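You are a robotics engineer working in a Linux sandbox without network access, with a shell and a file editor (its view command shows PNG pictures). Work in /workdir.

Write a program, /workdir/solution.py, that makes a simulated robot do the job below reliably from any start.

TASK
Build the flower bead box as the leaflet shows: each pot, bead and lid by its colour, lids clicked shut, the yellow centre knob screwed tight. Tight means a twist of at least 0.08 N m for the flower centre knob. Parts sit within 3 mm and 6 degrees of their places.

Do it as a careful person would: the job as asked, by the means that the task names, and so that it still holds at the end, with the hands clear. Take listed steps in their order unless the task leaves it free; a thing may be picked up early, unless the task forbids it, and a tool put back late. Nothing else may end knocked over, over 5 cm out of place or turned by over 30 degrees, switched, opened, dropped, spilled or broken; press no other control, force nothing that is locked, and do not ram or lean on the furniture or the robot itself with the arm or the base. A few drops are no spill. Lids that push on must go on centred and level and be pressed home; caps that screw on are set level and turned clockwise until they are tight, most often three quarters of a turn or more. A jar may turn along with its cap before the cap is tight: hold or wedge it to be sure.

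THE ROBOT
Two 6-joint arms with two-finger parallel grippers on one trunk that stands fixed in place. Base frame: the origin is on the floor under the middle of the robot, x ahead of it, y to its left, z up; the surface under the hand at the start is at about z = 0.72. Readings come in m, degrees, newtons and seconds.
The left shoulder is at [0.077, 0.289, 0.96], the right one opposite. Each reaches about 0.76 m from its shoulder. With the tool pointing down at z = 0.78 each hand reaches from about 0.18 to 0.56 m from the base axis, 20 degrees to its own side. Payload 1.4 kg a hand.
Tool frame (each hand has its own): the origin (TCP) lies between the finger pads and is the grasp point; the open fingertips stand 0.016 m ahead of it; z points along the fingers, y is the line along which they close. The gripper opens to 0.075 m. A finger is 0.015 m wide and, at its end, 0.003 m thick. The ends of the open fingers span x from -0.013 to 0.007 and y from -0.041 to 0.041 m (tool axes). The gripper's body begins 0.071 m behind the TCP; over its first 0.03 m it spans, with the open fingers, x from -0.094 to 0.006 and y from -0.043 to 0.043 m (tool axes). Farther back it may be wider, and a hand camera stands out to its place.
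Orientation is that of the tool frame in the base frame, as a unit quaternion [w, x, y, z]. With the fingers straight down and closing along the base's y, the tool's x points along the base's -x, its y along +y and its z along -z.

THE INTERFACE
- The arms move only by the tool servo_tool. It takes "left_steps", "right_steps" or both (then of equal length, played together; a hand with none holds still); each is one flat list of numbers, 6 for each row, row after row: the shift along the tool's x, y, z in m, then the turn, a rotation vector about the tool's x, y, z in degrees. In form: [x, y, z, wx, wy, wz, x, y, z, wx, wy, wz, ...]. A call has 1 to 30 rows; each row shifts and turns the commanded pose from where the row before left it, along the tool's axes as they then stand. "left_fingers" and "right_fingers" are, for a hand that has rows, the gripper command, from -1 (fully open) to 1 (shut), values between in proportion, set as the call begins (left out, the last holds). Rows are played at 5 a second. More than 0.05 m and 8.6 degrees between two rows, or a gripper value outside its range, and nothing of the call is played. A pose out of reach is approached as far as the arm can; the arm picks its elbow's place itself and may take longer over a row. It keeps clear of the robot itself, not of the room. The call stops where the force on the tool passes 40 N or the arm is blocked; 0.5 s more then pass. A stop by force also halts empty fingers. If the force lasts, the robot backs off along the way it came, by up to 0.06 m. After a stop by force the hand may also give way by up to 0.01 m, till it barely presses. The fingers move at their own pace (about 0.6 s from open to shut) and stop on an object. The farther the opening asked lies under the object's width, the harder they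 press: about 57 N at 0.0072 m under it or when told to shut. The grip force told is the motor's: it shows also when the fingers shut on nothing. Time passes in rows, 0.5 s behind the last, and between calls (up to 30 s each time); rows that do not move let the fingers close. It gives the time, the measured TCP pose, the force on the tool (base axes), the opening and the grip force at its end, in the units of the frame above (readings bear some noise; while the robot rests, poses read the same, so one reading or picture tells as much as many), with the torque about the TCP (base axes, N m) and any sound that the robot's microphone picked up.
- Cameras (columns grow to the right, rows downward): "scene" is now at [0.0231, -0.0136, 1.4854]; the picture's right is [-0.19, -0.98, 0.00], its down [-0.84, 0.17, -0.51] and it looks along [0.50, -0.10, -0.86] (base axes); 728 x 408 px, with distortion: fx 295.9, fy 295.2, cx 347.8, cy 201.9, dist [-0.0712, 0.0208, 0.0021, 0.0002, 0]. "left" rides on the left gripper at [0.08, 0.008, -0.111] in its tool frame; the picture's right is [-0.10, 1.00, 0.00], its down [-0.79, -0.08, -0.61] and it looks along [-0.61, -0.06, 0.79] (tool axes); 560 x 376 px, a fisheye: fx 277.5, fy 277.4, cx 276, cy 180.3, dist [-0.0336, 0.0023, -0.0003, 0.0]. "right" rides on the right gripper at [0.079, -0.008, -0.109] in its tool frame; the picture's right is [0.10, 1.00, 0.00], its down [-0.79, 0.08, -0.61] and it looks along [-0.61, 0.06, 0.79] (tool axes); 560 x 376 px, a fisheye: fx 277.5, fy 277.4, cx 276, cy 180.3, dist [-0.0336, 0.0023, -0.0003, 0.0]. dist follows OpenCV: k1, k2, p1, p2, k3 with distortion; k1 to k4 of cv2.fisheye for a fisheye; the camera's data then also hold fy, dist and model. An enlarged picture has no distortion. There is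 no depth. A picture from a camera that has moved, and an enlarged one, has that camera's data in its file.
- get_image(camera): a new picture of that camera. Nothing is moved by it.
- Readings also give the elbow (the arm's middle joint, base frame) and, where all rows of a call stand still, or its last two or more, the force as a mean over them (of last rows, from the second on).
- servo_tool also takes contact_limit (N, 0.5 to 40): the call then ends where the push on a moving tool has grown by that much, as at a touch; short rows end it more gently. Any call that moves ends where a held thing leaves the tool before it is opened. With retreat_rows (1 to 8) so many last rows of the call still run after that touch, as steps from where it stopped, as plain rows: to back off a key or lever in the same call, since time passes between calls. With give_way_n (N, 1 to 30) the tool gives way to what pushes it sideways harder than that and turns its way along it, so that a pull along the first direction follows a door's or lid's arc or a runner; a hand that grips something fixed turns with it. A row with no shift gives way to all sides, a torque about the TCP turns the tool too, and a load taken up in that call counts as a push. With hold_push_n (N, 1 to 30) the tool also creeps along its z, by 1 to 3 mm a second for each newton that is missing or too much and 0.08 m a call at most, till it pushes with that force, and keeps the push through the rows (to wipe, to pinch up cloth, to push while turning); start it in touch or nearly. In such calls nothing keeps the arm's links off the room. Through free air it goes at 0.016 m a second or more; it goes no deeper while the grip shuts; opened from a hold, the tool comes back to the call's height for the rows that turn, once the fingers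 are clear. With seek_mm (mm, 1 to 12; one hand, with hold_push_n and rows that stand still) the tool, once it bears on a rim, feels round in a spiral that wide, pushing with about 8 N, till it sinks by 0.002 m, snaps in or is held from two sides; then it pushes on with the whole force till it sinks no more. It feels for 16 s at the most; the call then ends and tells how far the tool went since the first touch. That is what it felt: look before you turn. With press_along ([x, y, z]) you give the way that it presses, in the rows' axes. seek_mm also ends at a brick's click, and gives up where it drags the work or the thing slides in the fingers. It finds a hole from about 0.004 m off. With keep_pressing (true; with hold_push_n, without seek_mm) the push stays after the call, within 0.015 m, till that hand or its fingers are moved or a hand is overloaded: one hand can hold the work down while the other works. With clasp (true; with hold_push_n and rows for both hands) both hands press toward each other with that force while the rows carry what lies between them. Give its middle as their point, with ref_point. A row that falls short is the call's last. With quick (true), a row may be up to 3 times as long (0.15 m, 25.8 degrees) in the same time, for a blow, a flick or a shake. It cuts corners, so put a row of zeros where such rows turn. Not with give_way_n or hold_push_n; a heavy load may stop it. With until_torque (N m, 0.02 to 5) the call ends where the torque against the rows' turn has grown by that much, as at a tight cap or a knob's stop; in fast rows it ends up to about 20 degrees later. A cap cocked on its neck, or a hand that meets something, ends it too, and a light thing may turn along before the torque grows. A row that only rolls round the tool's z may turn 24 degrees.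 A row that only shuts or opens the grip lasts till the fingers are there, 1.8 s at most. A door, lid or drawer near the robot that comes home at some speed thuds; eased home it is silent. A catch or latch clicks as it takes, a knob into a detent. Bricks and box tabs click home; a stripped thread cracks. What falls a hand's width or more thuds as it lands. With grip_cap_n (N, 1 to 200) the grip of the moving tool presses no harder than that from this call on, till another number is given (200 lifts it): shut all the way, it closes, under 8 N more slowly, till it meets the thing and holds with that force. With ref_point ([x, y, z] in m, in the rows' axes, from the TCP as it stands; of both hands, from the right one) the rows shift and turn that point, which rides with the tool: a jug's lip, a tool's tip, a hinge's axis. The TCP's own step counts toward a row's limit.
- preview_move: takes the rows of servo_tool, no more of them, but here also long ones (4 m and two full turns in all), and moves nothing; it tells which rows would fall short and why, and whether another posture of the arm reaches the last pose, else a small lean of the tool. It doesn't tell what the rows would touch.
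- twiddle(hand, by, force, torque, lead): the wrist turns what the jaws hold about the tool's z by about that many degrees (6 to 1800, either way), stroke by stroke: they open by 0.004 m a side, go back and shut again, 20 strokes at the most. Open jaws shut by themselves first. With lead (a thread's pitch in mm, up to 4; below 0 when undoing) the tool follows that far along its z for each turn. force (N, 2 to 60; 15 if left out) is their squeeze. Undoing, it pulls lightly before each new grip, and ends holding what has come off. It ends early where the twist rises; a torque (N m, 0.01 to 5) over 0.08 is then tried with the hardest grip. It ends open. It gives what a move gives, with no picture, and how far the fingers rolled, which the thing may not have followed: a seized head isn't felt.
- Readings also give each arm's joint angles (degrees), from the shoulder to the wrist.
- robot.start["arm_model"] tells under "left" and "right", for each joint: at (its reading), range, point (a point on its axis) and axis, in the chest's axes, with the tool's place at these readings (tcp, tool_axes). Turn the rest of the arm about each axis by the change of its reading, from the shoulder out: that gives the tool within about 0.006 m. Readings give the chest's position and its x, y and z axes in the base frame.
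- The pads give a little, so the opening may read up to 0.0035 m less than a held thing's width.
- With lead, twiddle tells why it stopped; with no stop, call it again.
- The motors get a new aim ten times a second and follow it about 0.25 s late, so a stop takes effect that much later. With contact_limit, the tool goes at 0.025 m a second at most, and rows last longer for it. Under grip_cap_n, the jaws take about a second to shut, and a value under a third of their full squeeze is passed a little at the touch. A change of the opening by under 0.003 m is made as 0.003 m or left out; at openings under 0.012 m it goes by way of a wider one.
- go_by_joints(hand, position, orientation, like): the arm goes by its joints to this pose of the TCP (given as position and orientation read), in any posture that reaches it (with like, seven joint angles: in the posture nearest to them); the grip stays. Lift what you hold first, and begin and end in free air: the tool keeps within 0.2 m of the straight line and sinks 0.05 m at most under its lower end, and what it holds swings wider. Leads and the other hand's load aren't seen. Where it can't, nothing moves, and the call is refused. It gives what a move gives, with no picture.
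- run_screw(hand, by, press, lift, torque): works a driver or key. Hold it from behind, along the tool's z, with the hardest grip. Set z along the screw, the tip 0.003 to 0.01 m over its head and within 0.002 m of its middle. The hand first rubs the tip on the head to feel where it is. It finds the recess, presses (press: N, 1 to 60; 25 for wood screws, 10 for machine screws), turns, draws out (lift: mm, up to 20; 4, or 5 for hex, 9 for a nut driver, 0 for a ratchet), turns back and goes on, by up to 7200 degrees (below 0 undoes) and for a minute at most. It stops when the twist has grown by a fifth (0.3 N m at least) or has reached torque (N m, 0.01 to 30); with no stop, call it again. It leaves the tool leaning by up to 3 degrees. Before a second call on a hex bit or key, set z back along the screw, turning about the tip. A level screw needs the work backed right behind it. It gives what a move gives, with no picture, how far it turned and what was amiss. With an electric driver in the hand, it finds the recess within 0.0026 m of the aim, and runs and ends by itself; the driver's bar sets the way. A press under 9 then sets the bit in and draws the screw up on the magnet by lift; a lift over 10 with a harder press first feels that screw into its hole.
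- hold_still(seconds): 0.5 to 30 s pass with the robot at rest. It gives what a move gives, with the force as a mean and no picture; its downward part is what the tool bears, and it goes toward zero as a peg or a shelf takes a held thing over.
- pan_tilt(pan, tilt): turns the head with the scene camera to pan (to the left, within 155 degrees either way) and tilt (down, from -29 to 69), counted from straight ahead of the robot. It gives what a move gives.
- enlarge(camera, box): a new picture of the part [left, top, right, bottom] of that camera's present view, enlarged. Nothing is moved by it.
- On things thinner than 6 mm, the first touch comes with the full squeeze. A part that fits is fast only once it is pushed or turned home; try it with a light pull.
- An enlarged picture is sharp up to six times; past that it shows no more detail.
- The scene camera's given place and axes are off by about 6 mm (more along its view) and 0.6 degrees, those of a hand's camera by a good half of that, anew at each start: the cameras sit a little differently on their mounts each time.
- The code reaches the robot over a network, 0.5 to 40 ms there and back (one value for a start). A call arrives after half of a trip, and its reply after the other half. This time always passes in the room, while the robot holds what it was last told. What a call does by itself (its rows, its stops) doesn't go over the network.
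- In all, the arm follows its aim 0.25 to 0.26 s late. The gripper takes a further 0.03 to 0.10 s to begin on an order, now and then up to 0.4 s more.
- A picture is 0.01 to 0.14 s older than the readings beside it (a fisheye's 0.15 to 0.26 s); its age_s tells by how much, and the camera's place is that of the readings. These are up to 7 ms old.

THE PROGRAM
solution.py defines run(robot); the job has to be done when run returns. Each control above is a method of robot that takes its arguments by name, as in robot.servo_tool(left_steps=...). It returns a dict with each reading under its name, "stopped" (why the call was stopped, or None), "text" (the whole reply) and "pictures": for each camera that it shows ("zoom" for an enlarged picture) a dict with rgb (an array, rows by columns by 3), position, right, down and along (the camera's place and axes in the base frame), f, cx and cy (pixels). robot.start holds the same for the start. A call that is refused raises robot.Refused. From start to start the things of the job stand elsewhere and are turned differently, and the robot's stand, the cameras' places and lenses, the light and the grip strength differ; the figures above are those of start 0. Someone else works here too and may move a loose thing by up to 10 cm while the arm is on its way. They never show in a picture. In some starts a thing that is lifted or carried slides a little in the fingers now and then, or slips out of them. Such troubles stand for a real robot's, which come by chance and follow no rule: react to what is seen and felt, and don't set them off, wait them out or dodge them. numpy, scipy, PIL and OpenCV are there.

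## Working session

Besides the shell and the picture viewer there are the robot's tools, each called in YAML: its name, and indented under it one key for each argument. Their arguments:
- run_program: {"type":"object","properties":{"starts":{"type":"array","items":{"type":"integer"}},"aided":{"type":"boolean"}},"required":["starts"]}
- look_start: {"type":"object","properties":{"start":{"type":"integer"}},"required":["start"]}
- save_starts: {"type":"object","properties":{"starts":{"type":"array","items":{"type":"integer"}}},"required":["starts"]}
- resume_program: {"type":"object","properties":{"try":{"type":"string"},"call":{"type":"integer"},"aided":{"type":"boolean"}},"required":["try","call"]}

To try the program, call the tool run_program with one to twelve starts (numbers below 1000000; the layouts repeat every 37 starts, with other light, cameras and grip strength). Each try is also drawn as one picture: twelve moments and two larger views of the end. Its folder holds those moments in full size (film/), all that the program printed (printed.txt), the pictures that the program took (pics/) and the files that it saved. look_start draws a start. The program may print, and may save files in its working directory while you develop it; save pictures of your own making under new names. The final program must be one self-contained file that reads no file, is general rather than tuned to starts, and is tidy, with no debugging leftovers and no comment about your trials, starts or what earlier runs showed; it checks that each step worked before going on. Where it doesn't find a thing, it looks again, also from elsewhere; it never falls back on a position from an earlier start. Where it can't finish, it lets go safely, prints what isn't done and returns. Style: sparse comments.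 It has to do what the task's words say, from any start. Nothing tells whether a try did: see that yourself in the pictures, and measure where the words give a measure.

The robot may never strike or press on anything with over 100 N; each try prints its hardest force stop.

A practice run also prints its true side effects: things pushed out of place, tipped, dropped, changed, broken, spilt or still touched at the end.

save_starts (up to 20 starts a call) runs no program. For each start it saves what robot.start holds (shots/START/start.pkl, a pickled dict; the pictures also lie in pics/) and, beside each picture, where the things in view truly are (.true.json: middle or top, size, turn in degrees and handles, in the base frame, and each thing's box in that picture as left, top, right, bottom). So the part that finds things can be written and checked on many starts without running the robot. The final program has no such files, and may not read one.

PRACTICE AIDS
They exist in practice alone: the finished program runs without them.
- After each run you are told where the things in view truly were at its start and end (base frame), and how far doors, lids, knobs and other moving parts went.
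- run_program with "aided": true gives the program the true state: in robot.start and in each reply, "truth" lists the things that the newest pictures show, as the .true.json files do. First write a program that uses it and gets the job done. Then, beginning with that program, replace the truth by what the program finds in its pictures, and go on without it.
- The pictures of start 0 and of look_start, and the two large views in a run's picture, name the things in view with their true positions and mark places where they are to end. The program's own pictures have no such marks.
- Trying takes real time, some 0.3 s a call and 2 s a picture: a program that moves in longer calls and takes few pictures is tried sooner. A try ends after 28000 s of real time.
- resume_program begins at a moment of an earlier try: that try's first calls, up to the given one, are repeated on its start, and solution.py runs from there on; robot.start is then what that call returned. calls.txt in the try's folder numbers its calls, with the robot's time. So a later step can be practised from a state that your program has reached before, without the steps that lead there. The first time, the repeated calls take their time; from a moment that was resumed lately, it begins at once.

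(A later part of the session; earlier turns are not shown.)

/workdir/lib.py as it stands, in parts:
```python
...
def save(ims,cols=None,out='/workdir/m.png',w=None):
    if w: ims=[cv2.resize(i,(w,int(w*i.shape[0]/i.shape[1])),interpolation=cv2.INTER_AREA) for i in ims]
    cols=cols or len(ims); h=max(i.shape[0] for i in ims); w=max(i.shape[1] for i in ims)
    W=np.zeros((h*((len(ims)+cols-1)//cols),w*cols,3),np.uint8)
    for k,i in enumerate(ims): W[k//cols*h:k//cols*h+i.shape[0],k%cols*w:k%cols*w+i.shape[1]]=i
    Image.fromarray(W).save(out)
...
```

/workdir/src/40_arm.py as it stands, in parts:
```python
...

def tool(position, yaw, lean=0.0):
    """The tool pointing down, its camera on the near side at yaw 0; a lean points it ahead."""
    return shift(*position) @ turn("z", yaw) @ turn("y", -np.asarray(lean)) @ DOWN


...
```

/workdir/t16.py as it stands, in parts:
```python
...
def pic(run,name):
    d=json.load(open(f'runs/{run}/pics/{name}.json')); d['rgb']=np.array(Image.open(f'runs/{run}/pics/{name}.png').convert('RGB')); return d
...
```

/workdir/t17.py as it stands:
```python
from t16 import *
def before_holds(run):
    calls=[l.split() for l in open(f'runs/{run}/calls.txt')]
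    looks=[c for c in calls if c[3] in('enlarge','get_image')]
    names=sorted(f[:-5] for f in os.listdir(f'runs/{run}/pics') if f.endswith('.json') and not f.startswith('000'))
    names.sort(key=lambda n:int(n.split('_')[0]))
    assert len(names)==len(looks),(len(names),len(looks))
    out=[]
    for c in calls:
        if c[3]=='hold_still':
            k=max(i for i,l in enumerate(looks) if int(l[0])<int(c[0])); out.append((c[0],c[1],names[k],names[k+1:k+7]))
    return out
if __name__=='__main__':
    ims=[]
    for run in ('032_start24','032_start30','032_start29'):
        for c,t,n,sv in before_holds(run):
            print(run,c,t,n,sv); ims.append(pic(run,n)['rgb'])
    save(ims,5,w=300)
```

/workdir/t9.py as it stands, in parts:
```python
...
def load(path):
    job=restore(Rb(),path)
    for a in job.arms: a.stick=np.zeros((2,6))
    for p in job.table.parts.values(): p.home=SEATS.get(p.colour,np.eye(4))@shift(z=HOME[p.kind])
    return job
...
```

```bash
cd /workdir; cat t26.py; python3 t26.py 038
```

```text
from t17 import *
import sys
R=sys.argv[1]
runs=sorted((os.path.basename(r) for r in glob.glob(f'runs/{R}_start*')),key=lambda r:int(r.split('start')[1]))
ends=[];tr=[]
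for run in runs:
    names=sorted((f[:-5] for f in os.listdir(f'runs/{run}/pics') if f.endswith('.json') and not f.startswith('000')),key=lambda n:int(n.split('_')[0]))
    im=pic(run,names[-1])['rgb'].copy(); im=cv2.resize(im,(400,400)); cv2.putText(im,run,(5,25),0,0.8,(255,255,255),2); ends.append(im)
    for c,t,n,sv in before_holds(run):
        print(run,c,t,n,sv); im=cv2.resize(pic(run,n)['rgb'],(400,400)); cv2.putText(im,run+' '+n,(5,25),0,0.7,(255,255,0),2); tr.append(im)
save(ends,4,w=380); os.rename('m.png','m1.png')
if tr: save(tr,4,w=380); os.rename('m.png','m2.png')
038_start406 127 191.8 151_zoom ['159_zoom', '160_zoom', '161_zoom', '162_zoom', '163_zoom', '164_zoom']
038_start430 37 51.0 044_zoom ['046_zoom', '047_zoom', '048_zoom', '049_zoom', '050_zoom', '051_zoom']
038_start433 431 581.5 476_zoom ['483_zoom', '484_zoom', '485_zoom', '486_zoom', '487_zoom', '488_zoom']
```

View /workdir/m1.png

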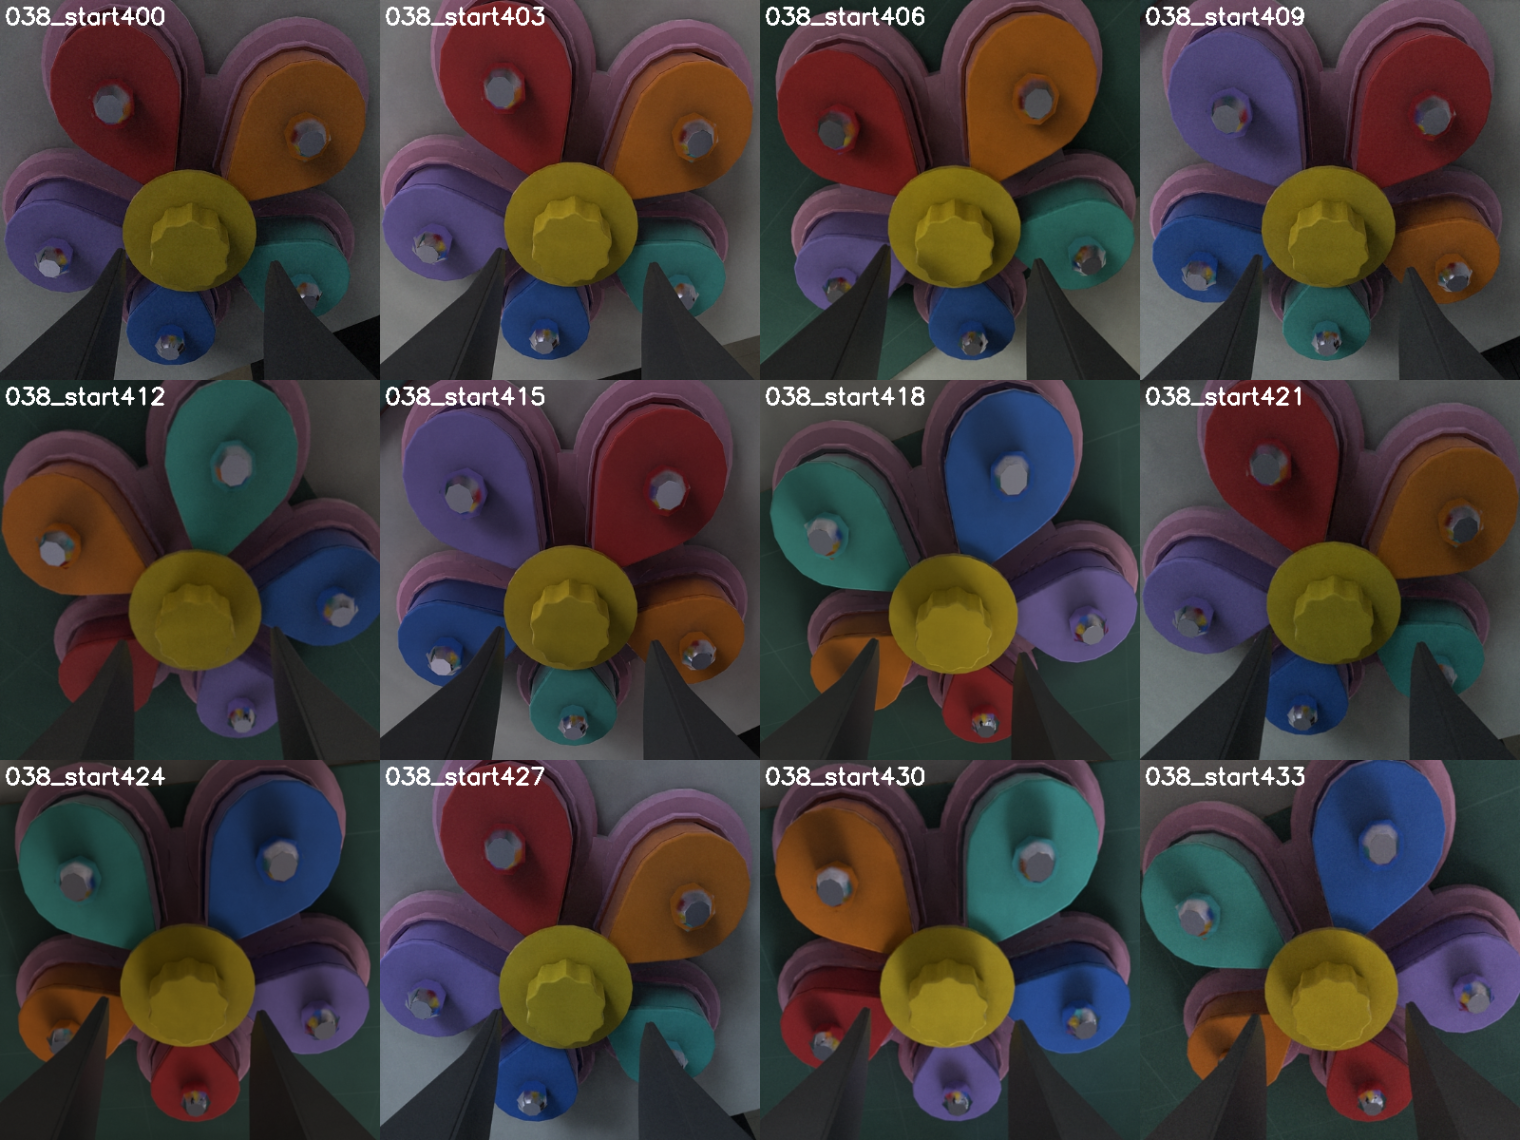

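View /workdir/m2.png

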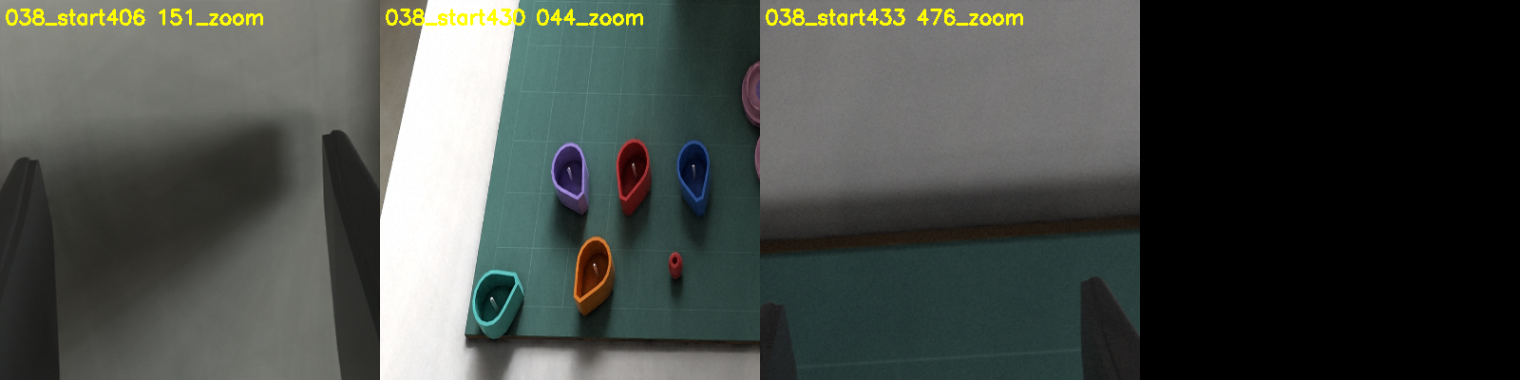

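run_program:
  starts: [518,521,524,527,530,533,536,539,542,545,549,552]

```text
start 518: the program ran to its end; ended at 1465 s after 994 calls; force stops 0; side effects: none; picture: runs/039_start518/film.png
truly, at the start (base frame, m): flower box foot middle [0.526, -0.08, 0.751], turned -90.0 degrees; round bead middle [0.475, 0.065, 0.734], turned -155.0 degrees; petal pot middle [0.45, 0.203, 0.738], turned -120.0 degrees; petal pot middle [0.535, 0.246, 0.738], turned -50.0 degrees; round bead middle [0.37, -0.25, 0.728], turned 59.0 degrees; round bead middle [0.353, -0.205, 0.728], turned -62.0 degrees; petal pot middle [0.539, 0.162, 0.738], turned -105.0 degrees; petal pot middle [0.539, 0.073, 0.738], turned -70.0 degrees; round bead middle [0.377, 0.061, 0.728], turned 74.0 degrees; petal pot middle [0.43, 0.29, 0.738], turned 36.0 degrees; round bead middle [0.394, 0.107, 0.729], turned -93.0 degrees; petal lid middle [0.449, -0.307, 0.738], turned -75.0 degrees; petal lid middle [0.535, -0.412, 0.738], turned -125.0 degrees; petal lid middle [0.539, -0.234, 0.738], turned -100.0 degrees; petal lid middle [0.54, -0.323, 0.738], turned -65.0 degrees; petal lid middle [0.449, -0.388, 0.738], turned -110.0 degrees
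truly, at the end (base frame, m): flower box foot middle [0.312, 0.003, 0.745], turned -18.0 degrees; round bead middle [0.329, 0.053, 0.743], turned -11.0 degrees; petal pot middle [0.363, -0.003, 0.743], turned -90.0 degrees; petal pot middle [0.268, 0.029, 0.743], turned 53.0 degrees; round bead middle [0.368, -0.003, 0.743], turned 58.0 degrees; round bead middle [0.328, -0.059, 0.743], turned -135.0 degrees; petal pot middle [0.327, 0.047, 0.743], turned -18.0 degrees; petal pot middle [0.267, -0.033, 0.743], turned 124.0 degrees; round bead middle [0.262, -0.036, 0.743], turned -75.0 degrees; petal pot middle [0.326, -0.053, 0.743], turned -162.0 degrees; round bead middle [0.263, 0.032, 0.743], turned -105.0 degrees; petal lid middle [0.327, 0.047, 0.761], turned -20.0 degrees; petal lid middle [0.363, -0.003, 0.761], turned -90.0 degrees; petal lid middle [0.326, -0.053, 0.761], turned -162.0 degrees; petal lid middle [0.267, -0.033, 0.761], turned 124.0 degrees; petal lid middle [0.268, 0.029, 0.761], turned 53.0 degrees
The box is built.

start 521: the program ran to its end; ended at 1565 s after 1066 calls; force stops 0; side effects: none; picture: runs/039_start521/film.png
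truly, at the start (base frame, m): flower box foot middle [0.526, -0.08, 0.751], turned -90.0 degrees; round bead middle [0.286, 0.045, 0.728], turned -175.0 degrees; petal pot middle [0.45, 0.203, 0.738], turned -120.0 degrees; petal pot middle [0.533, 0.233, 0.738], turned 77.0 degrees; round bead middle [0.371, -0.31, 0.728], turned -26.0 degrees; round bead middle [0.435, -0.195, 0.734], turned -90.0 degrees; petal pot middle [0.539, 0.162, 0.738], turned -105.0 degrees; petal pot middle [0.539, 0.073, 0.738], turned -70.0 degrees; round bead middle [0.453, 0.037, 0.734], turned 39.0 degrees; petal pot middle [0.43, 0.308, 0.738], turned 166.0 degrees; round bead middle [0.374, 0.189, 0.728], turned -75.0 degrees; petal lid middle [0.449, -0.307, 0.738], turned -75.0 degrees; petal lid middle [0.535, -0.412, 0.738], turned -125.0 degrees; petal lid middle [0.539, -0.234, 0.738], turned -100.0 degrees; petal lid middle [0.54, -0.323, 0.738], turned -65.0 degrees; petal lid middle [0.449, -0.388, 0.738], turned -110.0 degrees
truly, at the end (base frame, m): flower box foot middle [0.314, 0.004, 0.745], turned -19.0 degrees; round bead middle [0.331, 0.054, 0.743], turned -102.0 degrees; petal pot middle [0.365, -0.002, 0.743], turned -91.0 degrees; petal pot middle [0.269, 0.031, 0.743], turned 53.0 degrees; round bead middle [0.371, -0.002, 0.743], turned -25.0 degrees; round bead middle [0.33, -0.057, 0.743], turned -155.0 degrees; petal pot middle [0.329, 0.049, 0.743], turned -19.0 degrees; petal pot middle [0.269, -0.031, 0.743], turned 125.0 degrees; round bead middle [0.265, -0.035, 0.743], turned -107.0 degrees; petal pot middle [0.328, -0.051, 0.743], turned -162.0 degrees; round bead middle [0.265, 0.034, 0.743], turned 142.0 degrees; petal lid middle [0.329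, 0.049, 0.761], turned -19.0 degrees; petal lid middle [0.365, -0.002, 0.761], turned -90.0 degrees; petal lid middle [0.328, -0.051, 0.761], turned -162.0 degrees; petal lid middle [0.269, -0.031, 0.761], turned 125.0 degrees; petal lid middle [0.269, 0.031, 0.761], turned 53.0 degrees
Trouble with the blue pot: the blue pot does not sit in its place
Trouble with the blue lid: the blue lid does not go in
The box is built.

start 524: the program ran to its end; ended at 127 s after 95 calls; force stops 0; side effects: none; picture: runs/039_start524/film.png
truly, at the start (base frame, m): flower box foot middle [0.576, -0.08, 0.751], turned -90.0 degrees; round bead middle [0.469, 0.09, 0.734], turned -173.0 degrees; petal pot middle [0.5, 0.203, 0.738], turned -120.0 degrees; petal pot middle [0.585, 0.246, 0.738], turned -50.0 degrees; round bead middle [0.535, -0.252, 0.734], turned -7.0 degrees; round bead middle [0.442, -0.186, 0.729], turned 95.0 degrees; petal pot middle [0.589, 0.162, 0.738], turned -105.0 degrees; petal pot middle [0.589, 0.073, 0.738], turned -70.0 degrees; round bead middle [0.485, 0.035, 0.734], turned -90.0 degrees; petal pot middle [0.566, 0.342, 0.738], turned 36.0 degrees; round bead middle [0.464, 0.134, 0.734], turned 15.0 degrees; petal lid middle [0.499, -0.307, 0.738], turned -75.0 degrees; petal lid middle [0.589, -0.403, 0.738], turned 83.0 degrees; petal lid middle [0.588, -0.215, 0.738], turned -11.0 degrees; petal lid middle [0.59, -0.323, 0.738], turned -65.0 degrees; petal lid middle [0.499, -0.388, 0.738], turned -110.0 degrees
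truly, at the end (base frame, m): flower box foot middle [0.509, -0.108, 0.751], turned -90.0 degrees; round bead middle [0.469, 0.09, 0.734], turned -173.0 degrees; petal pot middle [0.5, 0.203, 0.738], turned -120.0 degrees; petal pot middle [0.585, 0.246, 0.738], turned -50.0 degrees; round bead middle [0.535, -0.252, 0.734], turned -7.0 degrees; round bead middle [0.442, -0.186, 0.729], turned 95.0 degrees; petal pot middle [0.589, 0.162, 0.738], turned -105.0 degrees; petal pot middle [0.589, 0.073, 0.738], turned -70.0 degrees; round bead middle [0.485, 0.035, 0.734], turned -90.0 degrees; petal pot middle [0.566, 0.342, 0.738], turned 36.0 degrees; round bead middle [0.464, 0.134, 0.734], turned 15.0 degrees; petal lid middle [0.499, -0.307, 0.738], turned -75.0 degrees; petal lid middle [0.589, -0.403, 0.738], turned 83.0 degrees; petal lid middle [0.588, -0.215, 0.738], turned -11.0 degrees; petal lid middle [0.59, -0.323, 0.738], turned -65.0 degrees; petal lid middle [0.499, -0.388, 0.738], turned -110.0 degrees
Trouble with the foot: no clear way for the right arm
Trouble with the foot: no clear way for the right arm
Trouble with the foot: no clear way for the right arm
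Trouble with the foot: no clear way for the right arm
Trouble with the foot: out of reach
Trouble with the foot: out of reach
Trouble with the foot: out of reach
Trouble with the foot: out of reach
Stopped: out of reach. Not done: the foot, the red pot, the purple pot, the blue pot, the teal pot, the orange pot, the red bead, the purple bead, the blue bead, the teal bead, the orange bead, the red lid, the purple lid, the blue lid, the teal lid, the orange lid, the knob.

start 527: the program ran to its end; ended at 1537 s after 1074 calls; force stops 0; side effects: none; picture: runs/039_start527/film.png
truly, at the start (base frame, m): flower box foot middle [0.476, -0.13, 0.751], turned -90.0 degrees; round bead middle [0.321, 0.044, 0.728], turned 120.0 degrees; petal pot middle [0.4, 0.153, 0.738], turned -120.0 degrees; petal pot middle [0.485, 0.196, 0.738], turned -50.0 degrees; round bead middle [0.333, -0.286, 0.728], turned -79.0 degrees; round bead middle [0.36, -0.22, 0.734], turned -132.0 degrees; petal pot middle [0.489, 0.112, 0.738], turned -105.0 degrees; petal pot middle [0.457, 0.015, 0.738], turned 46.0 degrees; round bead middle [0.385, -0.015, 0.734], turned -90.0 degrees; petal pot middle [0.408, 0.273, 0.738], turned 11.0 degrees; round bead middle [0.181, -0.022, 0.728], turned 90.0 degrees; petal lid middle [0.399, -0.357, 0.738], turned -75.0 degrees; petal lid middle [0.494, -0.477, 0.738], turned -73.0 degrees; petal lid middle [0.489, -0.284, 0.738], turned -100.0 degrees; petal lid middle [0.49, -0.373, 0.738], turned -65.0 degrees; petal lid middle [0.399, -0.438, 0.738], turned -110.0 degrees
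truly, at the end (base frame, m): flower box foot middle [0.428, -0.025, 0.751], turned -90.0 degrees; round bead middle [0.481, -0.026, 0.749], turned 116.0 degrees; petal pot middle [0.44, -0.075, 0.749], turned -161.0 degrees; petal pot middle [0.439, 0.025, 0.749], turned -18.0 degrees; round bead middle [0.441, -0.08, 0.749], turned 9.0 degrees; round bead middle [0.376, -0.059, 0.749], turned -127.0 degrees; petal pot middle [0.475, -0.026, 0.749], turned -90.0 degrees; petal pot middle [0.38, 0.006, 0.749], turned 54.0 degrees; petal pot middle [0.38, -0.056, 0.749], turned 126.0 degrees; round bead middle [0.44, 0.031, 0.749], turned -153.0 degrees; petal lid middle [0.475, -0.026, 0.767], turned -89.0 degrees; petal lid middle [0.44, -0.076, 0.767], turned -161.0 degrees; petal lid middle [0.38, -0.056, 0.767], turned 127.0 degrees; petal lid middle [0.38, 0.006, 0.767], turned 54.0 degrees; petal lid middle [0.439, 0.025, 0.767], turned -18.0 degrees; flower centre knob middle [0.423, -0.025, 0.775], turned -114.0 degrees
The box is built.

start 530: the program ran to its end; ended at 1400 s after 953 calls; force stops 0; side effects: none; picture: runs/039_start530/film.png
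truly, at the start (base frame, m): flower box foot middle [0.526, -0.08, 0.751], turned -90.0 degrees; round bead middle [0.316, 0.042, 0.728], turned -65.0 degrees; petal pot middle [0.432, 0.222, 0.738], turned 33.0 degrees; petal pot middle [0.549, 0.293, 0.738], turned -41.0 degrees; round bead middle [0.392, -0.233, 0.728], turned 30.0 degrees; round bead middle [0.482, -0.213, 0.734], turned 13.0 degrees; petal pot middle [0.539, 0.162, 0.738], turned -105.0 degrees; petal pot middle [0.539, 0.073, 0.738], turned -70.0 degrees; round bead middle [0.409, -0.016, 0.734], turned 61.0 degrees; petal pot middle [0.431, 0.343, 0.738], turned -13.0 degrees; round bead middle [0.482, 0.14, 0.734], turned 97.0 degrees; petal lid middle [0.449, -0.307, 0.738], turned -75.0 degrees; petal lid middle [0.535, -0.412, 0.738], turned -125.0 degrees; petal lid middle [0.539, -0.234, 0.738], turned -100.0 degrees; petal lid middle [0.54, -0.323, 0.738], turned -65.0 degrees; petal lid middle [0.449, -0.388, 0.738], turned -110.0 degrees
truly, at the end (base frame, m): flower box foot middle [0.314, 0.004, 0.745], turned -19.0 degrees; petal pot middle [0.364, -0.002, 0.743], turned -91.0 degrees; petal pot middle [0.27, 0.031, 0.743], turned 53.0 degrees; round bead middle [0.37, -0.002, 0.743], turned 15.0 degrees; round bead middle [0.33, -0.057, 0.743], turned -61.0 degrees; petal pot middle [0.329, 0.049, 0.743], turned -19.0 degrees; petal pot middle [0.269, -0.031, 0.743], turned 124.0 degrees; petal pot middle [0.328, -0.051, 0.743], turned -163.0 degrees; petal lid middle [0.329, 0.049, 0.761], turned -19.0 degrees; petal lid middle [0.364, -0.002, 0.761], turned -90.0 degrees; petal lid middle [0.328, -0.051, 0.761], turned -163.0 degrees; petal lid middle [0.269, -0.031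, 0.761], turned 124.0 degrees; petal lid middle [0.27, 0.031, 0.761], turned 53.0 degrees; flower centre knob middle [0.312, -0.001, 0.769], turned 10.0 degrees
Trouble with the foot: stopped in row 10 (right hand): the held thing left the tool; the commanded pose is now the measured one
The box is built.

start 533: the program ran to its end; ended at 1486 s after 1015 calls; force stops 0; side effects: none; picture: runs/039_start533/film.png
truly, at the start (base frame, m): flower box foot middle [0.526, 0.02, 0.751], turned -90.0 degrees; round bead middle [0.344, 0.227, 0.728], turned -69.0 degrees; petal pot middle [0.44, 0.288, 0.738], turned -169.0 degrees; petal pot middle [0.528, 0.348, 0.738], turned 112.0 degrees; round bead middle [0.433, -0.106, 0.734], turned 167.0 degrees; round bead middle [0.36, -0.066, 0.729], turned 107.0 degrees; petal pot middle [0.528, 0.261, 0.738], turned 42.0 degrees; petal pot middle [0.539, 0.173, 0.738], turned -70.0 degrees; round bead middle [0.394, 0.118, 0.729], turned 148.0 degrees; petal pot middle [0.511, 0.436, 0.738], turned 136.0 degrees; round bead middle [0.364, 0.287, 0.728], turned -30.0 degrees; petal lid middle [0.449, -0.207, 0.738], turned -75.0 degrees; petal lid middle [0.535, -0.312, 0.738], turned -125.0 degrees; petal lid middle [0.539, -0.134, 0.738], turned -100.0 degrees; petal lid middle [0.54, -0.223, 0.738], turned -65.0 degrees; petal lid middle [0.449, -0.288, 0.738], turned -110.0 degrees
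truly, at the end (base frame, m): flower box foot middle [0.309, -0.007, 0.745], turned -161.0 degrees; petal pot middle [0.265, -0.034, 0.743], turned 127.0 degrees; petal pot middle [0.361, -0.001, 0.743], turned -89.0 degrees; round bead middle [0.26, -0.037, 0.743], turned 27.0 degrees; round bead middle [0.259, 0.033, 0.743], turned -13.0 degrees; petal pot middle [0.325, -0.052, 0.743], turned -161.0 degrees; petal pot middle [0.323, 0.049, 0.743], turned -17.0 degrees; round bead middle [0.324, 0.054, 0.743], turned 53.0 degrees; petal pot middle [0.264, 0.028, 0.743], turned 55.0 degrees; round bead middle [0.366, -0.001, 0.743], turned -28.0 degrees; petal lid middle [0.325, -0.052, 0.761], turned -161.0 degrees; petal lid middle [0.265, -0.034, 0.761], turned 127.0 degrees; petal lid middle [0.264, 0.028, 0.761], turned 55.0 degrees; petal lid middle [0.323, 0.049, 0.761], turned -17.0 degrees; petal lid middle [0.361, -0.001, 0.761], turned -88.0 degrees; flower centre knob middle [0.307, -0.002, 0.769], turned -134.0 degrees
Trouble with the teal pot: the teal pot is not where it was
The box is built.

start 536: the program ran to its end; ended at 1639 s after 1153 calls; force stops 0; side effects: none; picture: runs/039_start536/film.png
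truly, at the start (base frame, m): flower box foot middle [0.476, 0.02, 0.751], turned -90.0 degrees; round bead middle [0.295, 0.14, 0.728], turned 12.0 degrees; petal pot middle [0.387, 0.311, 0.738], turned -17.0 degrees; petal pot middle [0.485, 0.346, 0.738], turned -50.0 degrees; round bead middle [0.297, -0.163, 0.728], turned -167.0 degrees; round bead middle [0.385, -0.095, 0.734], turned -90.0 degrees; petal pot middle [0.489, 0.262, 0.738], turned -105.0 degrees; petal pot middle [0.46, 0.172, 0.738], turned -117.0 degrees; round bead middle [0.356, 0.055, 0.734], turned 97.0 degrees; petal pot middle [0.399, 0.389, 0.738], turned -80.0 degrees; round bead middle [0.189, 0.145, 0.728], turned 48.0 degrees; petal lid middle [0.395, -0.156, 0.738], turned 178.0 degrees; petal lid middle [0.485, -0.312, 0.738], turned -125.0 degrees; petal lid middle [0.489, -0.134, 0.738], turned -100.0 degrees; petal lid middle [0.49, -0.223, 0.738], turned -65.0 degrees; petal lid middle [0.399, -0.288, 0.738], turned -110.0 degrees
truly, at the end (base frame, m): flower box foot middle [0.426, 0.001, 0.751], turned -88.0 degrees; round bead middle [0.479, 0.002, 0.749], turned -17.0 degrees; petal pot middle [0.439, -0.049, 0.749], turned -160.0 degrees; petal pot middle [0.436, 0.051, 0.749], turned -17.0 degrees; round bead middle [0.442, -0.055, 0.749], turned 122.0 degrees; round bead middle [0.375, -0.035, 0.749], turned 124.0 degrees; petal pot middle [0.473, 0.002, 0.749], turned -88.0 degrees; petal pot middle [0.377, 0.03, 0.749], turned 56.0 degrees; round bead middle [0.373, 0.034, 0.749], turned -117.0 degrees; petal pot middle [0.379, -0.032, 0.749], turned 128.0 degrees; round bead middle [0.437, 0.057, 0.749], turned -27.0 degrees; petal lid middle [0.473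, 0.002, 0.767], turned -87.0 degrees; petal lid middle [0.439, -0.049, 0.767], turned -160.0 degrees; petal lid middle [0.379, -0.032, 0.767], turned 128.0 degrees; petal lid middle [0.377, 0.03, 0.767], turned 55.0 degrees; petal lid middle [0.436, 0.051, 0.767], turned -17.0 degrees
The box is built.

start 539: the program ran to its end; ended at 1281 s after 872 calls; force stops 0; side effects: none; picture: runs/039_start539/film.png
truly, at the start (base frame, m): flower box foot middle [0.526, -0.08, 0.751], turned -90.0 degrees; round bead middle [0.332, 0.081, 0.728], turned -119.0 degrees; petal pot middle [0.45, 0.203, 0.738], turned -120.0 degrees; petal pot middle [0.535, 0.246, 0.738], turned -50.0 degrees; round bead middle [0.424, -0.233, 0.734], turned -172.0 degrees; round bead middle [0.468, -0.194, 0.734], turned -67.0 degrees; petal pot middle [0.539, 0.162, 0.738], turned -105.0 degrees; petal pot middle [0.539, 0.073, 0.738], turned -70.0 degrees; round bead middle [0.48, 0.042, 0.734], turned 113.0 degrees; petal pot middle [0.446, 0.294, 0.738], turned -20.0 degrees; round bead middle [0.445, 0.135, 0.734], turned -90.0 degrees; petal lid middle [0.437, -0.329, 0.738], turned -5.0 degrees; petal lid middle [0.535, -0.412, 0.738], turned -125.0 degrees; petal lid middle [0.539, -0.234, 0.738], turned -100.0 degrees; petal lid middle [0.54, -0.323, 0.738], turned -65.0 degrees; petal lid middle [0.444, -0.401, 0.738], turned -80.0 degrees
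truly, at the end (base frame, m): flower box foot middle [0.308, 0.008, 0.745], turned -90.0 degrees; round bead middle [0.362, 0.007, 0.743], turned -115.0 degrees; petal pot middle [0.319, -0.043, 0.743], turned -162.0 degrees; petal pot middle [0.319, 0.058, 0.743], turned -18.0 degrees; round bead middle [0.321, -0.049, 0.743], turned 116.0 degrees; round bead middle [0.256, -0.027, 0.743], turned 155.0 degrees; petal pot middle [0.356, 0.007, 0.743], turned -90.0 degrees; petal pot middle [0.259, 0.039, 0.743], turned 54.0 degrees; round bead middle [0.255, 0.043, 0.743], turned -15.0 degrees; petal pot middle [0.26, -0.024, 0.743], turned 126.0 degrees; round bead middle [0.32, 0.063, 0.743], turned -20.0 degrees; petal lid middle [0.356, 0.007, 0.761], turned -90.0 degrees; petal lid middle [0.319, -0.043, 0.761], turned -162.0 degrees; petal lid middle [0.26, -0.024, 0.761], turned 127.0 degrees; petal lid middle [0.259, 0.039, 0.761], turned 55.0 degrees; petal lid middle [0.319, 0.058, 0.761], turned -18.0 degrees
The box is built.

start 542: the program ran to its end; ended at 1413 s after 966 calls; force stops 0; side effects: none; picture: runs/039_start542/film.png
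truly, at the start (base frame, m): flower box foot middle [0.476, 0.02, 0.751], turned -90.0 degrees; round bead middle [0.392, 0.226, 0.734], turned -150.0 degrees; petal pot middle [0.386, 0.295, 0.738], turned 21.0 degrees; petal pot middle [0.485, 0.346, 0.738], turned -50.0 degrees; round bead middle [0.301, -0.116, 0.728], turned 23.0 degrees; round bead middle [0.385, -0.095, 0.734], turned -90.0 degrees; petal pot middle [0.489, 0.262, 0.738], turned -105.0 degrees; petal pot middle [0.491, 0.176, 0.738], turned 131.0 degrees; round bead middle [0.362, 0.099, 0.734], turned -131.0 degrees; petal pot middle [0.385, 0.412, 0.738], turned -108.0 degrees; round bead middle [0.237, 0.233, 0.728], turned -94.0 degrees; petal lid middle [0.375, -0.214, 0.738], turned -91.0 degrees; petal lid middle [0.485, -0.312, 0.738], turned -125.0 degrees; petal lid middle [0.489, -0.134, 0.738], turned -100.0 degrees; petal lid middle [0.49, -0.223, 0.738], turned -65.0 degrees; petal lid middle [0.399, -0.288, 0.738], turned -110.0 degrees
truly, at the end (base frame, m): flower box foot middle [0.428, 0.025, 0.751], turned -90.0 degrees; petal pot middle [0.438, -0.025, 0.749], turned -161.0 degrees; petal pot middle [0.438, 0.076, 0.749], turned -18.0 degrees; round bead middle [0.441, -0.031, 0.749], turned -3.0 degrees; round bead middle [0.374, -0.009, 0.749], turned 121.0 degrees; petal pot middle [0.475, 0.026, 0.749], turned -89.0 degrees; petal pot middle [0.379, 0.056, 0.749], turned 55.0 degrees; round bead middle [0.374, 0.06, 0.749], turned 6.0 degrees; petal pot middle [0.379, -0.006, 0.749], turned 127.0 degrees; round bead middle [0.439, 0.082, 0.749], turned 80.0 degrees; petal lid middle [0.475, 0.026, 0.767], turned -89.0 degrees; petal lid middle [0.438, -0.025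, 0.767], turned -161.0 degrees; petal lid middle [0.379, -0.006, 0.767], turned 127.0 degrees; petal lid middle [0.379, 0.056, 0.767], turned 55.0 degrees; petal lid middle [0.438, 0.076, 0.767], turned -19.0 degrees; flower centre knob middle [0.422, 0.025, 0.775], turned 168.0 degrees
The box is built.

start 545: the program ran to its end; ended at 1525 s after 1087 calls; force stops 0; side effects: none; picture: runs/039_start545/film.png
truly, at the start (base frame, m): flower box foot middle [0.476, -0.08, 0.751], turned -90.0 degrees; round bead middle [0.296, 0.09, 0.728], turned 82.0 degrees; petal pot middle [0.4, 0.203, 0.738], turned -120.0 degrees; petal pot middle [0.485, 0.246, 0.738], turned -50.0 degrees; round bead middle [0.39, -0.202, 0.734], turned 10.0 degrees; round bead middle [0.363, -0.161, 0.734], turned 128.0 degrees; petal pot middle [0.489, 0.162, 0.738], turned -105.0 degrees; petal pot middle [0.451, 0.07, 0.738], turned -39.0 degrees; round bead middle [0.335, 0.07, 0.728], turned 175.0 degrees; petal pot middle [0.405, 0.341, 0.738], turned 95.0 degrees; round bead middle [0.359, 0.144, 0.734], turned -65.0 degrees; petal lid middle [0.399, -0.307, 0.738], turned -75.0 degrees; petal lid middle [0.485, -0.412, 0.738], turned -125.0 degrees; petal lid middle [0.489, -0.234, 0.738], turned -100.0 degrees; petal lid middle [0.49, -0.323, 0.738], turned -65.0 degrees; petal lid middle [0.399, -0.388, 0.738], turned -110.0 degrees
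truly, at the end (base frame, m): flower box foot middle [0.427, -0.026, 0.751], turned -90.0 degrees; round bead middle [0.481, -0.025, 0.749], turned -117.0 degrees; petal pot middle [0.438, -0.076, 0.749], turned -161.0 degrees; petal pot middle [0.437, 0.025, 0.749], turned -18.0 degrees; round bead middle [0.44, -0.083, 0.749], turned -62.0 degrees; round bead middle [0.374, -0.06, 0.749], turned -18.0 degrees; petal pot middle [0.474, -0.025, 0.749], turned -90.0 degrees; petal pot middle [0.377, 0.005, 0.749], turned 54.0 degrees; round bead middle [0.372, 0.008, 0.749], turned 17.0 degrees; petal pot middle [0.379, -0.057, 0.749], turned 127.0 degrees; round bead middle [0.438, 0.03, 0.749], turned 6.0 degrees; petal lid middle [0.474, -0.026, 0.767], turned -89.0 degrees; petal lid middle [0.438, -0.076, 0.767], turned -162.0 degrees; petal lid middle [0.379, -0.057, 0.767], turned 127.0 degrees; petal lid middle [0.377, 0.005, 0.767], turned 54.0 degrees; petal lid middle [0.437, 0.025, 0.767], turned -18.0 degrees
Trouble with finding the parts: the foot has moved
The box is built.

start 549: the program ran to its end; ended at 1454 s after 1004 calls; force stops 0; side effects: none; picture: runs/039_start549/film.png
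truly, at the start (base frame, m): flower box foot middle [0.576, 0.02, 0.751], turned -90.0 degrees; round bead middle [0.503, 0.185, 0.734], turned 100.0 degrees; petal pot middle [0.483, 0.309, 0.738], turned -96.0 degrees; petal pot middle [0.57, 0.408, 0.738], turned 165.0 degrees; round bead middle [0.505, -0.138, 0.734], turned -34.0 degrees; round bead middle [0.422, -0.106, 0.728], turned -6.0 degrees; petal pot middle [0.582, 0.273, 0.738], turned -86.0 degrees; petal pot middle [0.589, 0.173, 0.738], turned -70.0 degrees; round bead middle [0.414, 0.211, 0.728], turned 21.0 degrees; petal pot middle [0.494, 0.439, 0.738], turned -79.0 degrees; round bead middle [0.495, 0.235, 0.734], turned -90.0 degrees; petal lid middle [0.499, -0.207, 0.738], turned -75.0 degrees; petal lid middle [0.585, -0.312, 0.738], turned -125.0 degrees; petal lid middle [0.589, -0.134, 0.738], turned -100.0 degrees; petal lid middle [0.59, -0.223, 0.738], turned -65.0 degrees; petal lid middle [0.499, -0.288, 0.738], turned -110.0 degrees
truly, at the end (base frame, m): flower box foot middle [0.332, 0.004, 0.745], turned -161.0 degrees; petal pot middle [0.288, -0.022, 0.743], turned 127.0 degrees; petal pot middle [0.384, 0.01, 0.743], turned -89.0 degrees; round bead middle [0.283, -0.026, 0.743], turned -166.0 degrees; round bead middle [0.283, 0.042, 0.743], turned 139.0 degrees; petal pot middle [0.348, -0.041, 0.743], turned -161.0 degrees; petal pot middle [0.346, 0.06, 0.743], turned -17.0 degrees; round bead middle [0.348, 0.065, 0.743], turned 93.0 degrees; petal pot middle [0.287, 0.04, 0.743], turned 55.0 degrees; petal lid middle [0.348, -0.041, 0.761], turned -162.0 degrees; petal lid middle [0.288, -0.022, 0.761], turned 128.0 degrees; petal lid middle [0.287, 0.04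, 0.761], turned 55.0 degrees; petal lid middle [0.346, 0.06, 0.761], turned -18.0 degrees; petal lid middle [0.384, 0.01, 0.761], turned -88.0 degrees; flower centre knob middle [0.331, 0.01, 0.769], turned 155.0 degrees
Trouble with the blue pot: the blue pot is not where it was
The box is built.

start 552: the program ran to its end; ended at 1298 s after 888 calls; force stops 0; side effects: none; picture: runs/039_start552/film.png
truly, at the start (base frame, m): flower box foot middle [0.476, 0.02, 0.751], turned -90.0 degrees; round bead middle [0.416, 0.19, 0.734], turned 51.0 degrees; petal pot middle [0.4, 0.303, 0.738], turned -120.0 degrees; petal pot middle [0.476, 0.338, 0.738], turned -5.0 degrees; round bead middle [0.395, -0.145, 0.734], turned -90.0 degrees; round bead middle [0.313, -0.137, 0.728], turned 29.0 degrees; petal pot middle [0.489, 0.262, 0.738], turned -105.0 degrees; petal pot middle [0.489, 0.173, 0.738], turned -70.0 degrees; round bead middle [0.287, 0.214, 0.728], turned -115.0 degrees; petal pot middle [0.401, 0.422, 0.738], turned 62.0 degrees; round bead middle [0.3, 0.272, 0.728], turned 44.0 degrees; petal lid middle [0.399, -0.207, 0.738], turned -75.0 degrees; petal lid middle [0.485, -0.312, 0.738], turned -125.0 degrees; petal lid middle [0.452, -0.127, 0.738], turned -93.0 degrees; petal lid middle [0.483, -0.224, 0.738], turned 72.0 degrees; petal lid middle [0.399, -0.288, 0.738], turned -110.0 degrees
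truly, at the end (base frame, m): flower box foot middle [0.417, 0.022, 0.751], turned -91.0 degrees; round bead middle [0.47, 0.022, 0.749], turned -159.0 degrees; petal pot middle [0.427, -0.028, 0.749], turned -163.0 degrees; petal pot middle [0.428, 0.072, 0.749], turned -19.0 degrees; round bead middle [0.43, -0.034, 0.749], turned -12.0 degrees; round bead middle [0.363, -0.013, 0.749], turned -115.0 degrees; petal pot middle [0.464, 0.021, 0.749], turned -91.0 degrees; petal pot middle [0.369, 0.053, 0.749], turned 54.0 degrees; round bead middle [0.364, 0.057, 0.749], turned 29.0 degrees; petal pot middle [0.368, -0.008, 0.749], turned 126.0 degrees; round bead middle [0.43, 0.079, 0.749], turned 116.0 degrees; petal lid middle [0.464, 0.021, 0.767], turned -90.0 degrees; petal lid middle [0.427, -0.028, 0.767], turned -162.0 degrees; petal lid middle [0.368, -0.009, 0.767], turned 126.0 degrees; petal lid middle [0.369, 0.053, 0.767], turned 54.0 degrees; petal lid middle [0.428, 0.072, 0.767], turned -19.0 degrees
The box is built.
```

```bash
cd /workdir; cut -c1-200 runs/039_start524/calls.txt | tail -62; ls runs/039_start524/pics | tr '\n' ' ' | cut -c1-1500; cat t17.py
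```

```text
34 41.9 s enlarge
35 41.9 s enlarge
36 41.9 s enlarge
37 44.4 s go_by_joints
38 48.4 s servo_tool
39 48.4 s get_image
40 48.9 s enlarge
41 49.6 s go_by_joints
42 52.6 s servo_tool
43 52.6 s enlarge
44 54.4 s go_by_joints
45 57.3 s servo_tool
46 57.3 s enlarge
47 59.3 s go_by_joints
48 62.2 s servo_tool
49 62.2 s enlarge
50 64.1 s go_by_joints
51 67.0 s servo_tool
52 67.0 s enlarge
53 68.8 s go_by_joints
54 73.9 s servo_tool
55 74.0 s enlarge
56 74.0 s enlarge
57 74.0 s enlarge
58 74.0 s enlarge
59 74.1 s enlarge
60 74.1 s enlarge
61 77.0 s go_by_joints
62 82.1 s servo_tool
63 82.1 s enlarge
64 83.8 s servo_tool
65 85.0 s servo_tool
66 87.1 s servo_tool
67 88.2 s servo_tool
68 88.2 s enlarge
69 89.5 s servo_tool
70 90.7 s servo_tool
71 91.8 s servo_tool
72 92.9 s servo_tool
73 94.1 s servo_tool
74 95.2 s servo_tool
75 96.7 s servo_tool
76 99.6 s servo_tool
77 99.6 s enlarge
78 100.5 s go_by_joints
79 102.6 s hold_still
80 104.9 s servo_tool
81 105.7 s go_by_joints
82 107.7 s hold_still
83 110.0 s servo_tool
84 110.8 s go_by_joints
85 112.8 s hold_still
86 115.1 s servo_tool
87 115.9 s go_by_joints
88 117.9 s hold_still
89 119.9 s hold_still
90 122.0 s hold_still
91 124.0 s hold_still
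92 124.7 s servo_tool
93 125.5 s go_by_joints
94 126.2 s servo_tool
95 126.9 s go_by_joints
000_left.json 000_left.png 000_right.json 000_right.png 000_scene.json 000_scene.png 007_scene.json 007_scene.png 008_zoom.json 008_zoom.png 009_zoom.json 009_zoom.png 010_zoom.json 010_zoom.png 011_zoom.json 011_zoom.png 012_zoom.json 012_zoom.png 013_zoom.json 013_zoom.png 017_left.json 017_left.png 018_zoom.json 018_zoom.png 021_zoom.json 021_zoom.png 025_zoom.json 025_zoom.png 029_zoom.json 029_zoom.png 032_zoom.json 032_zoom.png 037_zoom.json 037_zoom.png 038_zoom.json 038_zoom.png 039_zoom.json 039_zoom.png 040_zoom.json 040_zoom.png 041_zoom.json 041_zoom.png 042_zoom.json 042_zoom.png 046_right.json 046_right.png 047_zoom.json 047_zoom.png 050_zoom.json 050_zoom.png 054_zoom.json 054_zoom.png 058_zoom.json 058_zoom.png 061_zoom.json 061_zoom.png 066_zoom.json 066_zoom.png 067_zoom.json 067_zoom.png 068_zoom.json 068_zoom.png 069_zoom.json 069_zoom.png 070_zoom.json 070_zoom.png 071_zoom.json 071_zoom.png 075_zoom.json 075_zoom.png 081_zoom.json 081_zoom.png 092_zoom.json 092_zoom.png 
from t16 import *
def before_holds(run):
    calls=[l.split() for l in open(f'runs/{run}/calls.txt')]
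    looks=[c for c in calls if c[3] in('enlarge','get_image')]
    names=sorted(f[:-5] for f in os.listdir(f'runs/{run}/pics') if f.endswith('.json') and not f.startswith('000'))
    names.sort(key=lambda n:int(n.split('_')[0]))
    assert len(names)==len(looks),(len(names),len(looks))
    out=[]
    for c in calls:
        if c[3]=='hold_still':
            k=max(i for i,l in enumerate(looks) if int(l[0])<int(c[0])); out.append((c[0],c[1],names[k],names[k+1:k+7]))
    return out
if __name__=='__main__':
    ims=[]
    for run in ('032_start24','032_start30','032_start29'):
        for c,t,n,sv in before_holds(run):
            print(run,c,t,n,sv); ims.append(pic(run,n)['rgb'])
    save(ims,5,w=300)
```

View /workdir/runs/039_start524/film.png

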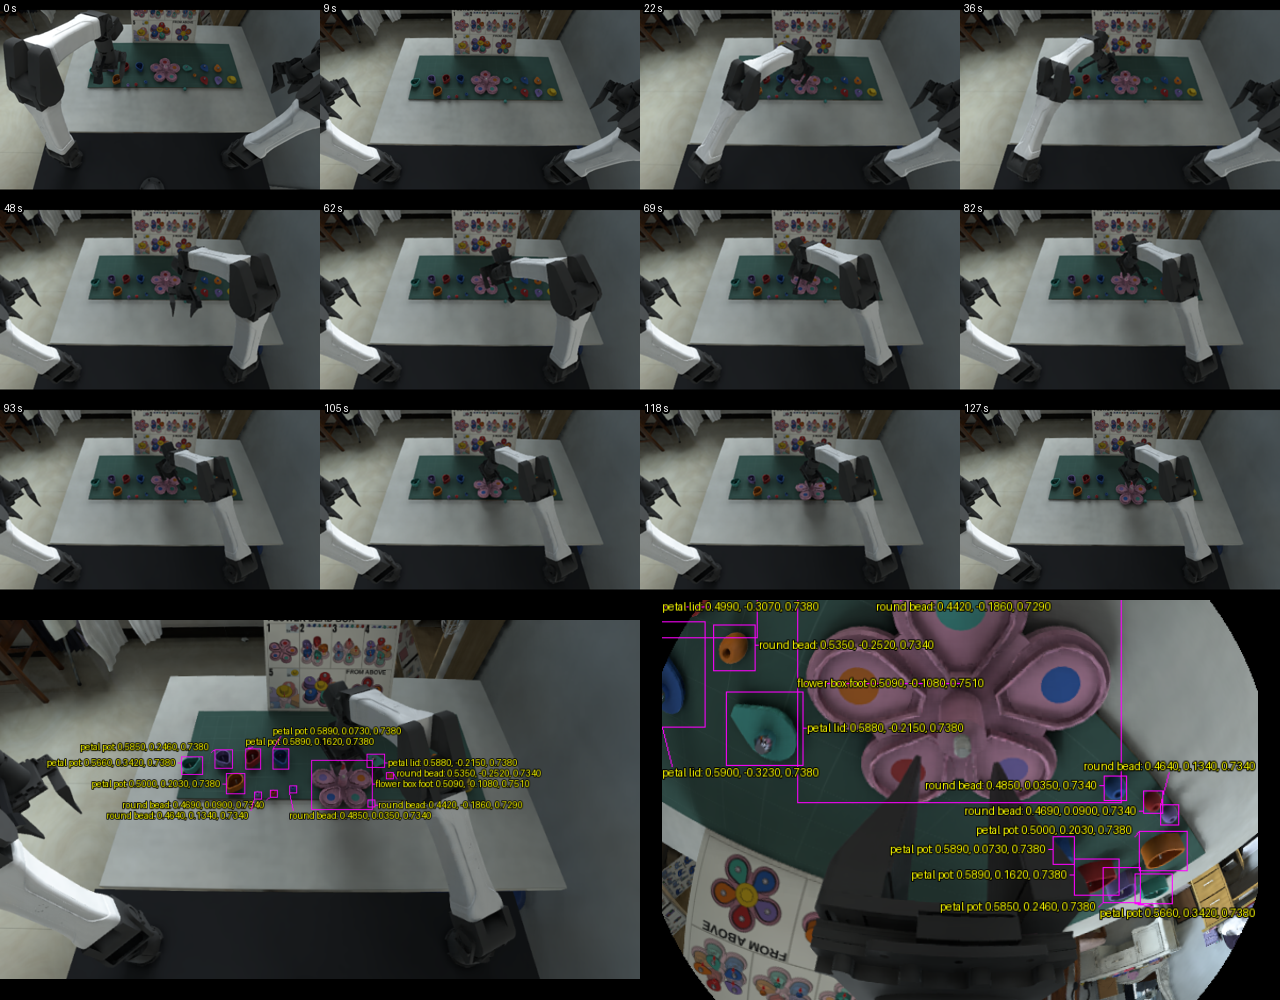

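```bash
cd /workdir; cat t16.py | head -20; cat > t32.py <<'EOF'
from t17 import *
import json
run='039_start524'; ims=[]
for n in ('061_zoom','070_zoom','067_zoom','075_zoom','081_zoom','092_zoom'):
    d=json.load(open(f'runs/{run}/pics/{n}.json')); print(n,{k:d[k] for k in ('position','along')})
    im=cv2.resize(pic(run,n)['rgb'],(400,400)); cv2.putText(im,n,(5,25),0,0.7,(255,255,0),2); ims.append(im)
save(ims,3,w=400)
EOF
python3 t32.py; ls runs/039_start524 runs/039_start524/film
```

```text
from lib import *
import json,lib
lib.log=lambda *a:None
def pic(run,name):
    d=json.load(open(f'runs/{run}/pics/{name}.json')); d['rgb']=np.array(Image.open(f'runs/{run}/pics/{name}.png').convert('RGB')); return d
src=open('dbg.py').read()
exec(src[src.index('def restore'):])
lib.show=lambda *a:None
class Rb: pass
def offline(run,names):
    job=restore(Rb(),'runs/030_start124/ck_thepurplepot.pkl'); t=job.table
    for a in job.arms: a.stick=np.zeros((2,6)); a.error=np.zeros(12)
    for p in t.parts.values(): p.pose=p.fitted=None
    t.lens=Picture(pic(run,[f[:-5] for f in sorted(os.listdir(f'runs/{run}/pics')) if f.endswith('scene.json')][1])); t.find_mat(t.lens)
    return job,[Picture(pic(run,n+'_zoom'),t.lens.white) for n in names]
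if __name__=='__main__':
    job,P=offline('032_start22',[str(n) for n in range(501,507)]); t=job.table
    print(t.front,t.back,t.mat_centre,t.mat_axes)
    for c in COLOURS: t.parts['pot',c].fitted=t.parts['pot',c].home
    t.parts['bead','red'].fitted=t.parts['bead','red'].home
061_zoom {'position': [0.3985, -0.0099, 0.9167], 'along': [0.8108, -0.2392, -0.5342]}
070_zoom {'position': [0.0235, 0.0001, 1.4844], 'along': [0.4981, 0.0008, -0.8671]}
067_zoom {'position': [0.0235, 0.0001, 1.4844], 'along': [0.4981, 0.0008, -0.8671]}
075_zoom {'position': [0.4686, -0.1419, 0.8888], 'along': [0.7254, 0.4259, -0.5407]}
081_zoom {'position': [0.4767, -0.1434, 0.8421], 'along': [0.7192, 0.4403, -0.5375]}
092_zoom {'position': [0.4675, -0.1477, 0.8599], 'along': [0.6792, 0.4231, -0.5997]}
runs/039_start524:
calls.txt
film
film.png
pics
printed.txt
solution.py

runs/039_start524/film:
00_0s.png
01_9s.png
02_22s.png
03_36s.png
04_48s.png
05_62s.png
06_69s.png
07_82s.png
08_93s.png
09_105s.png
10_118s.png
11_127s.png
```

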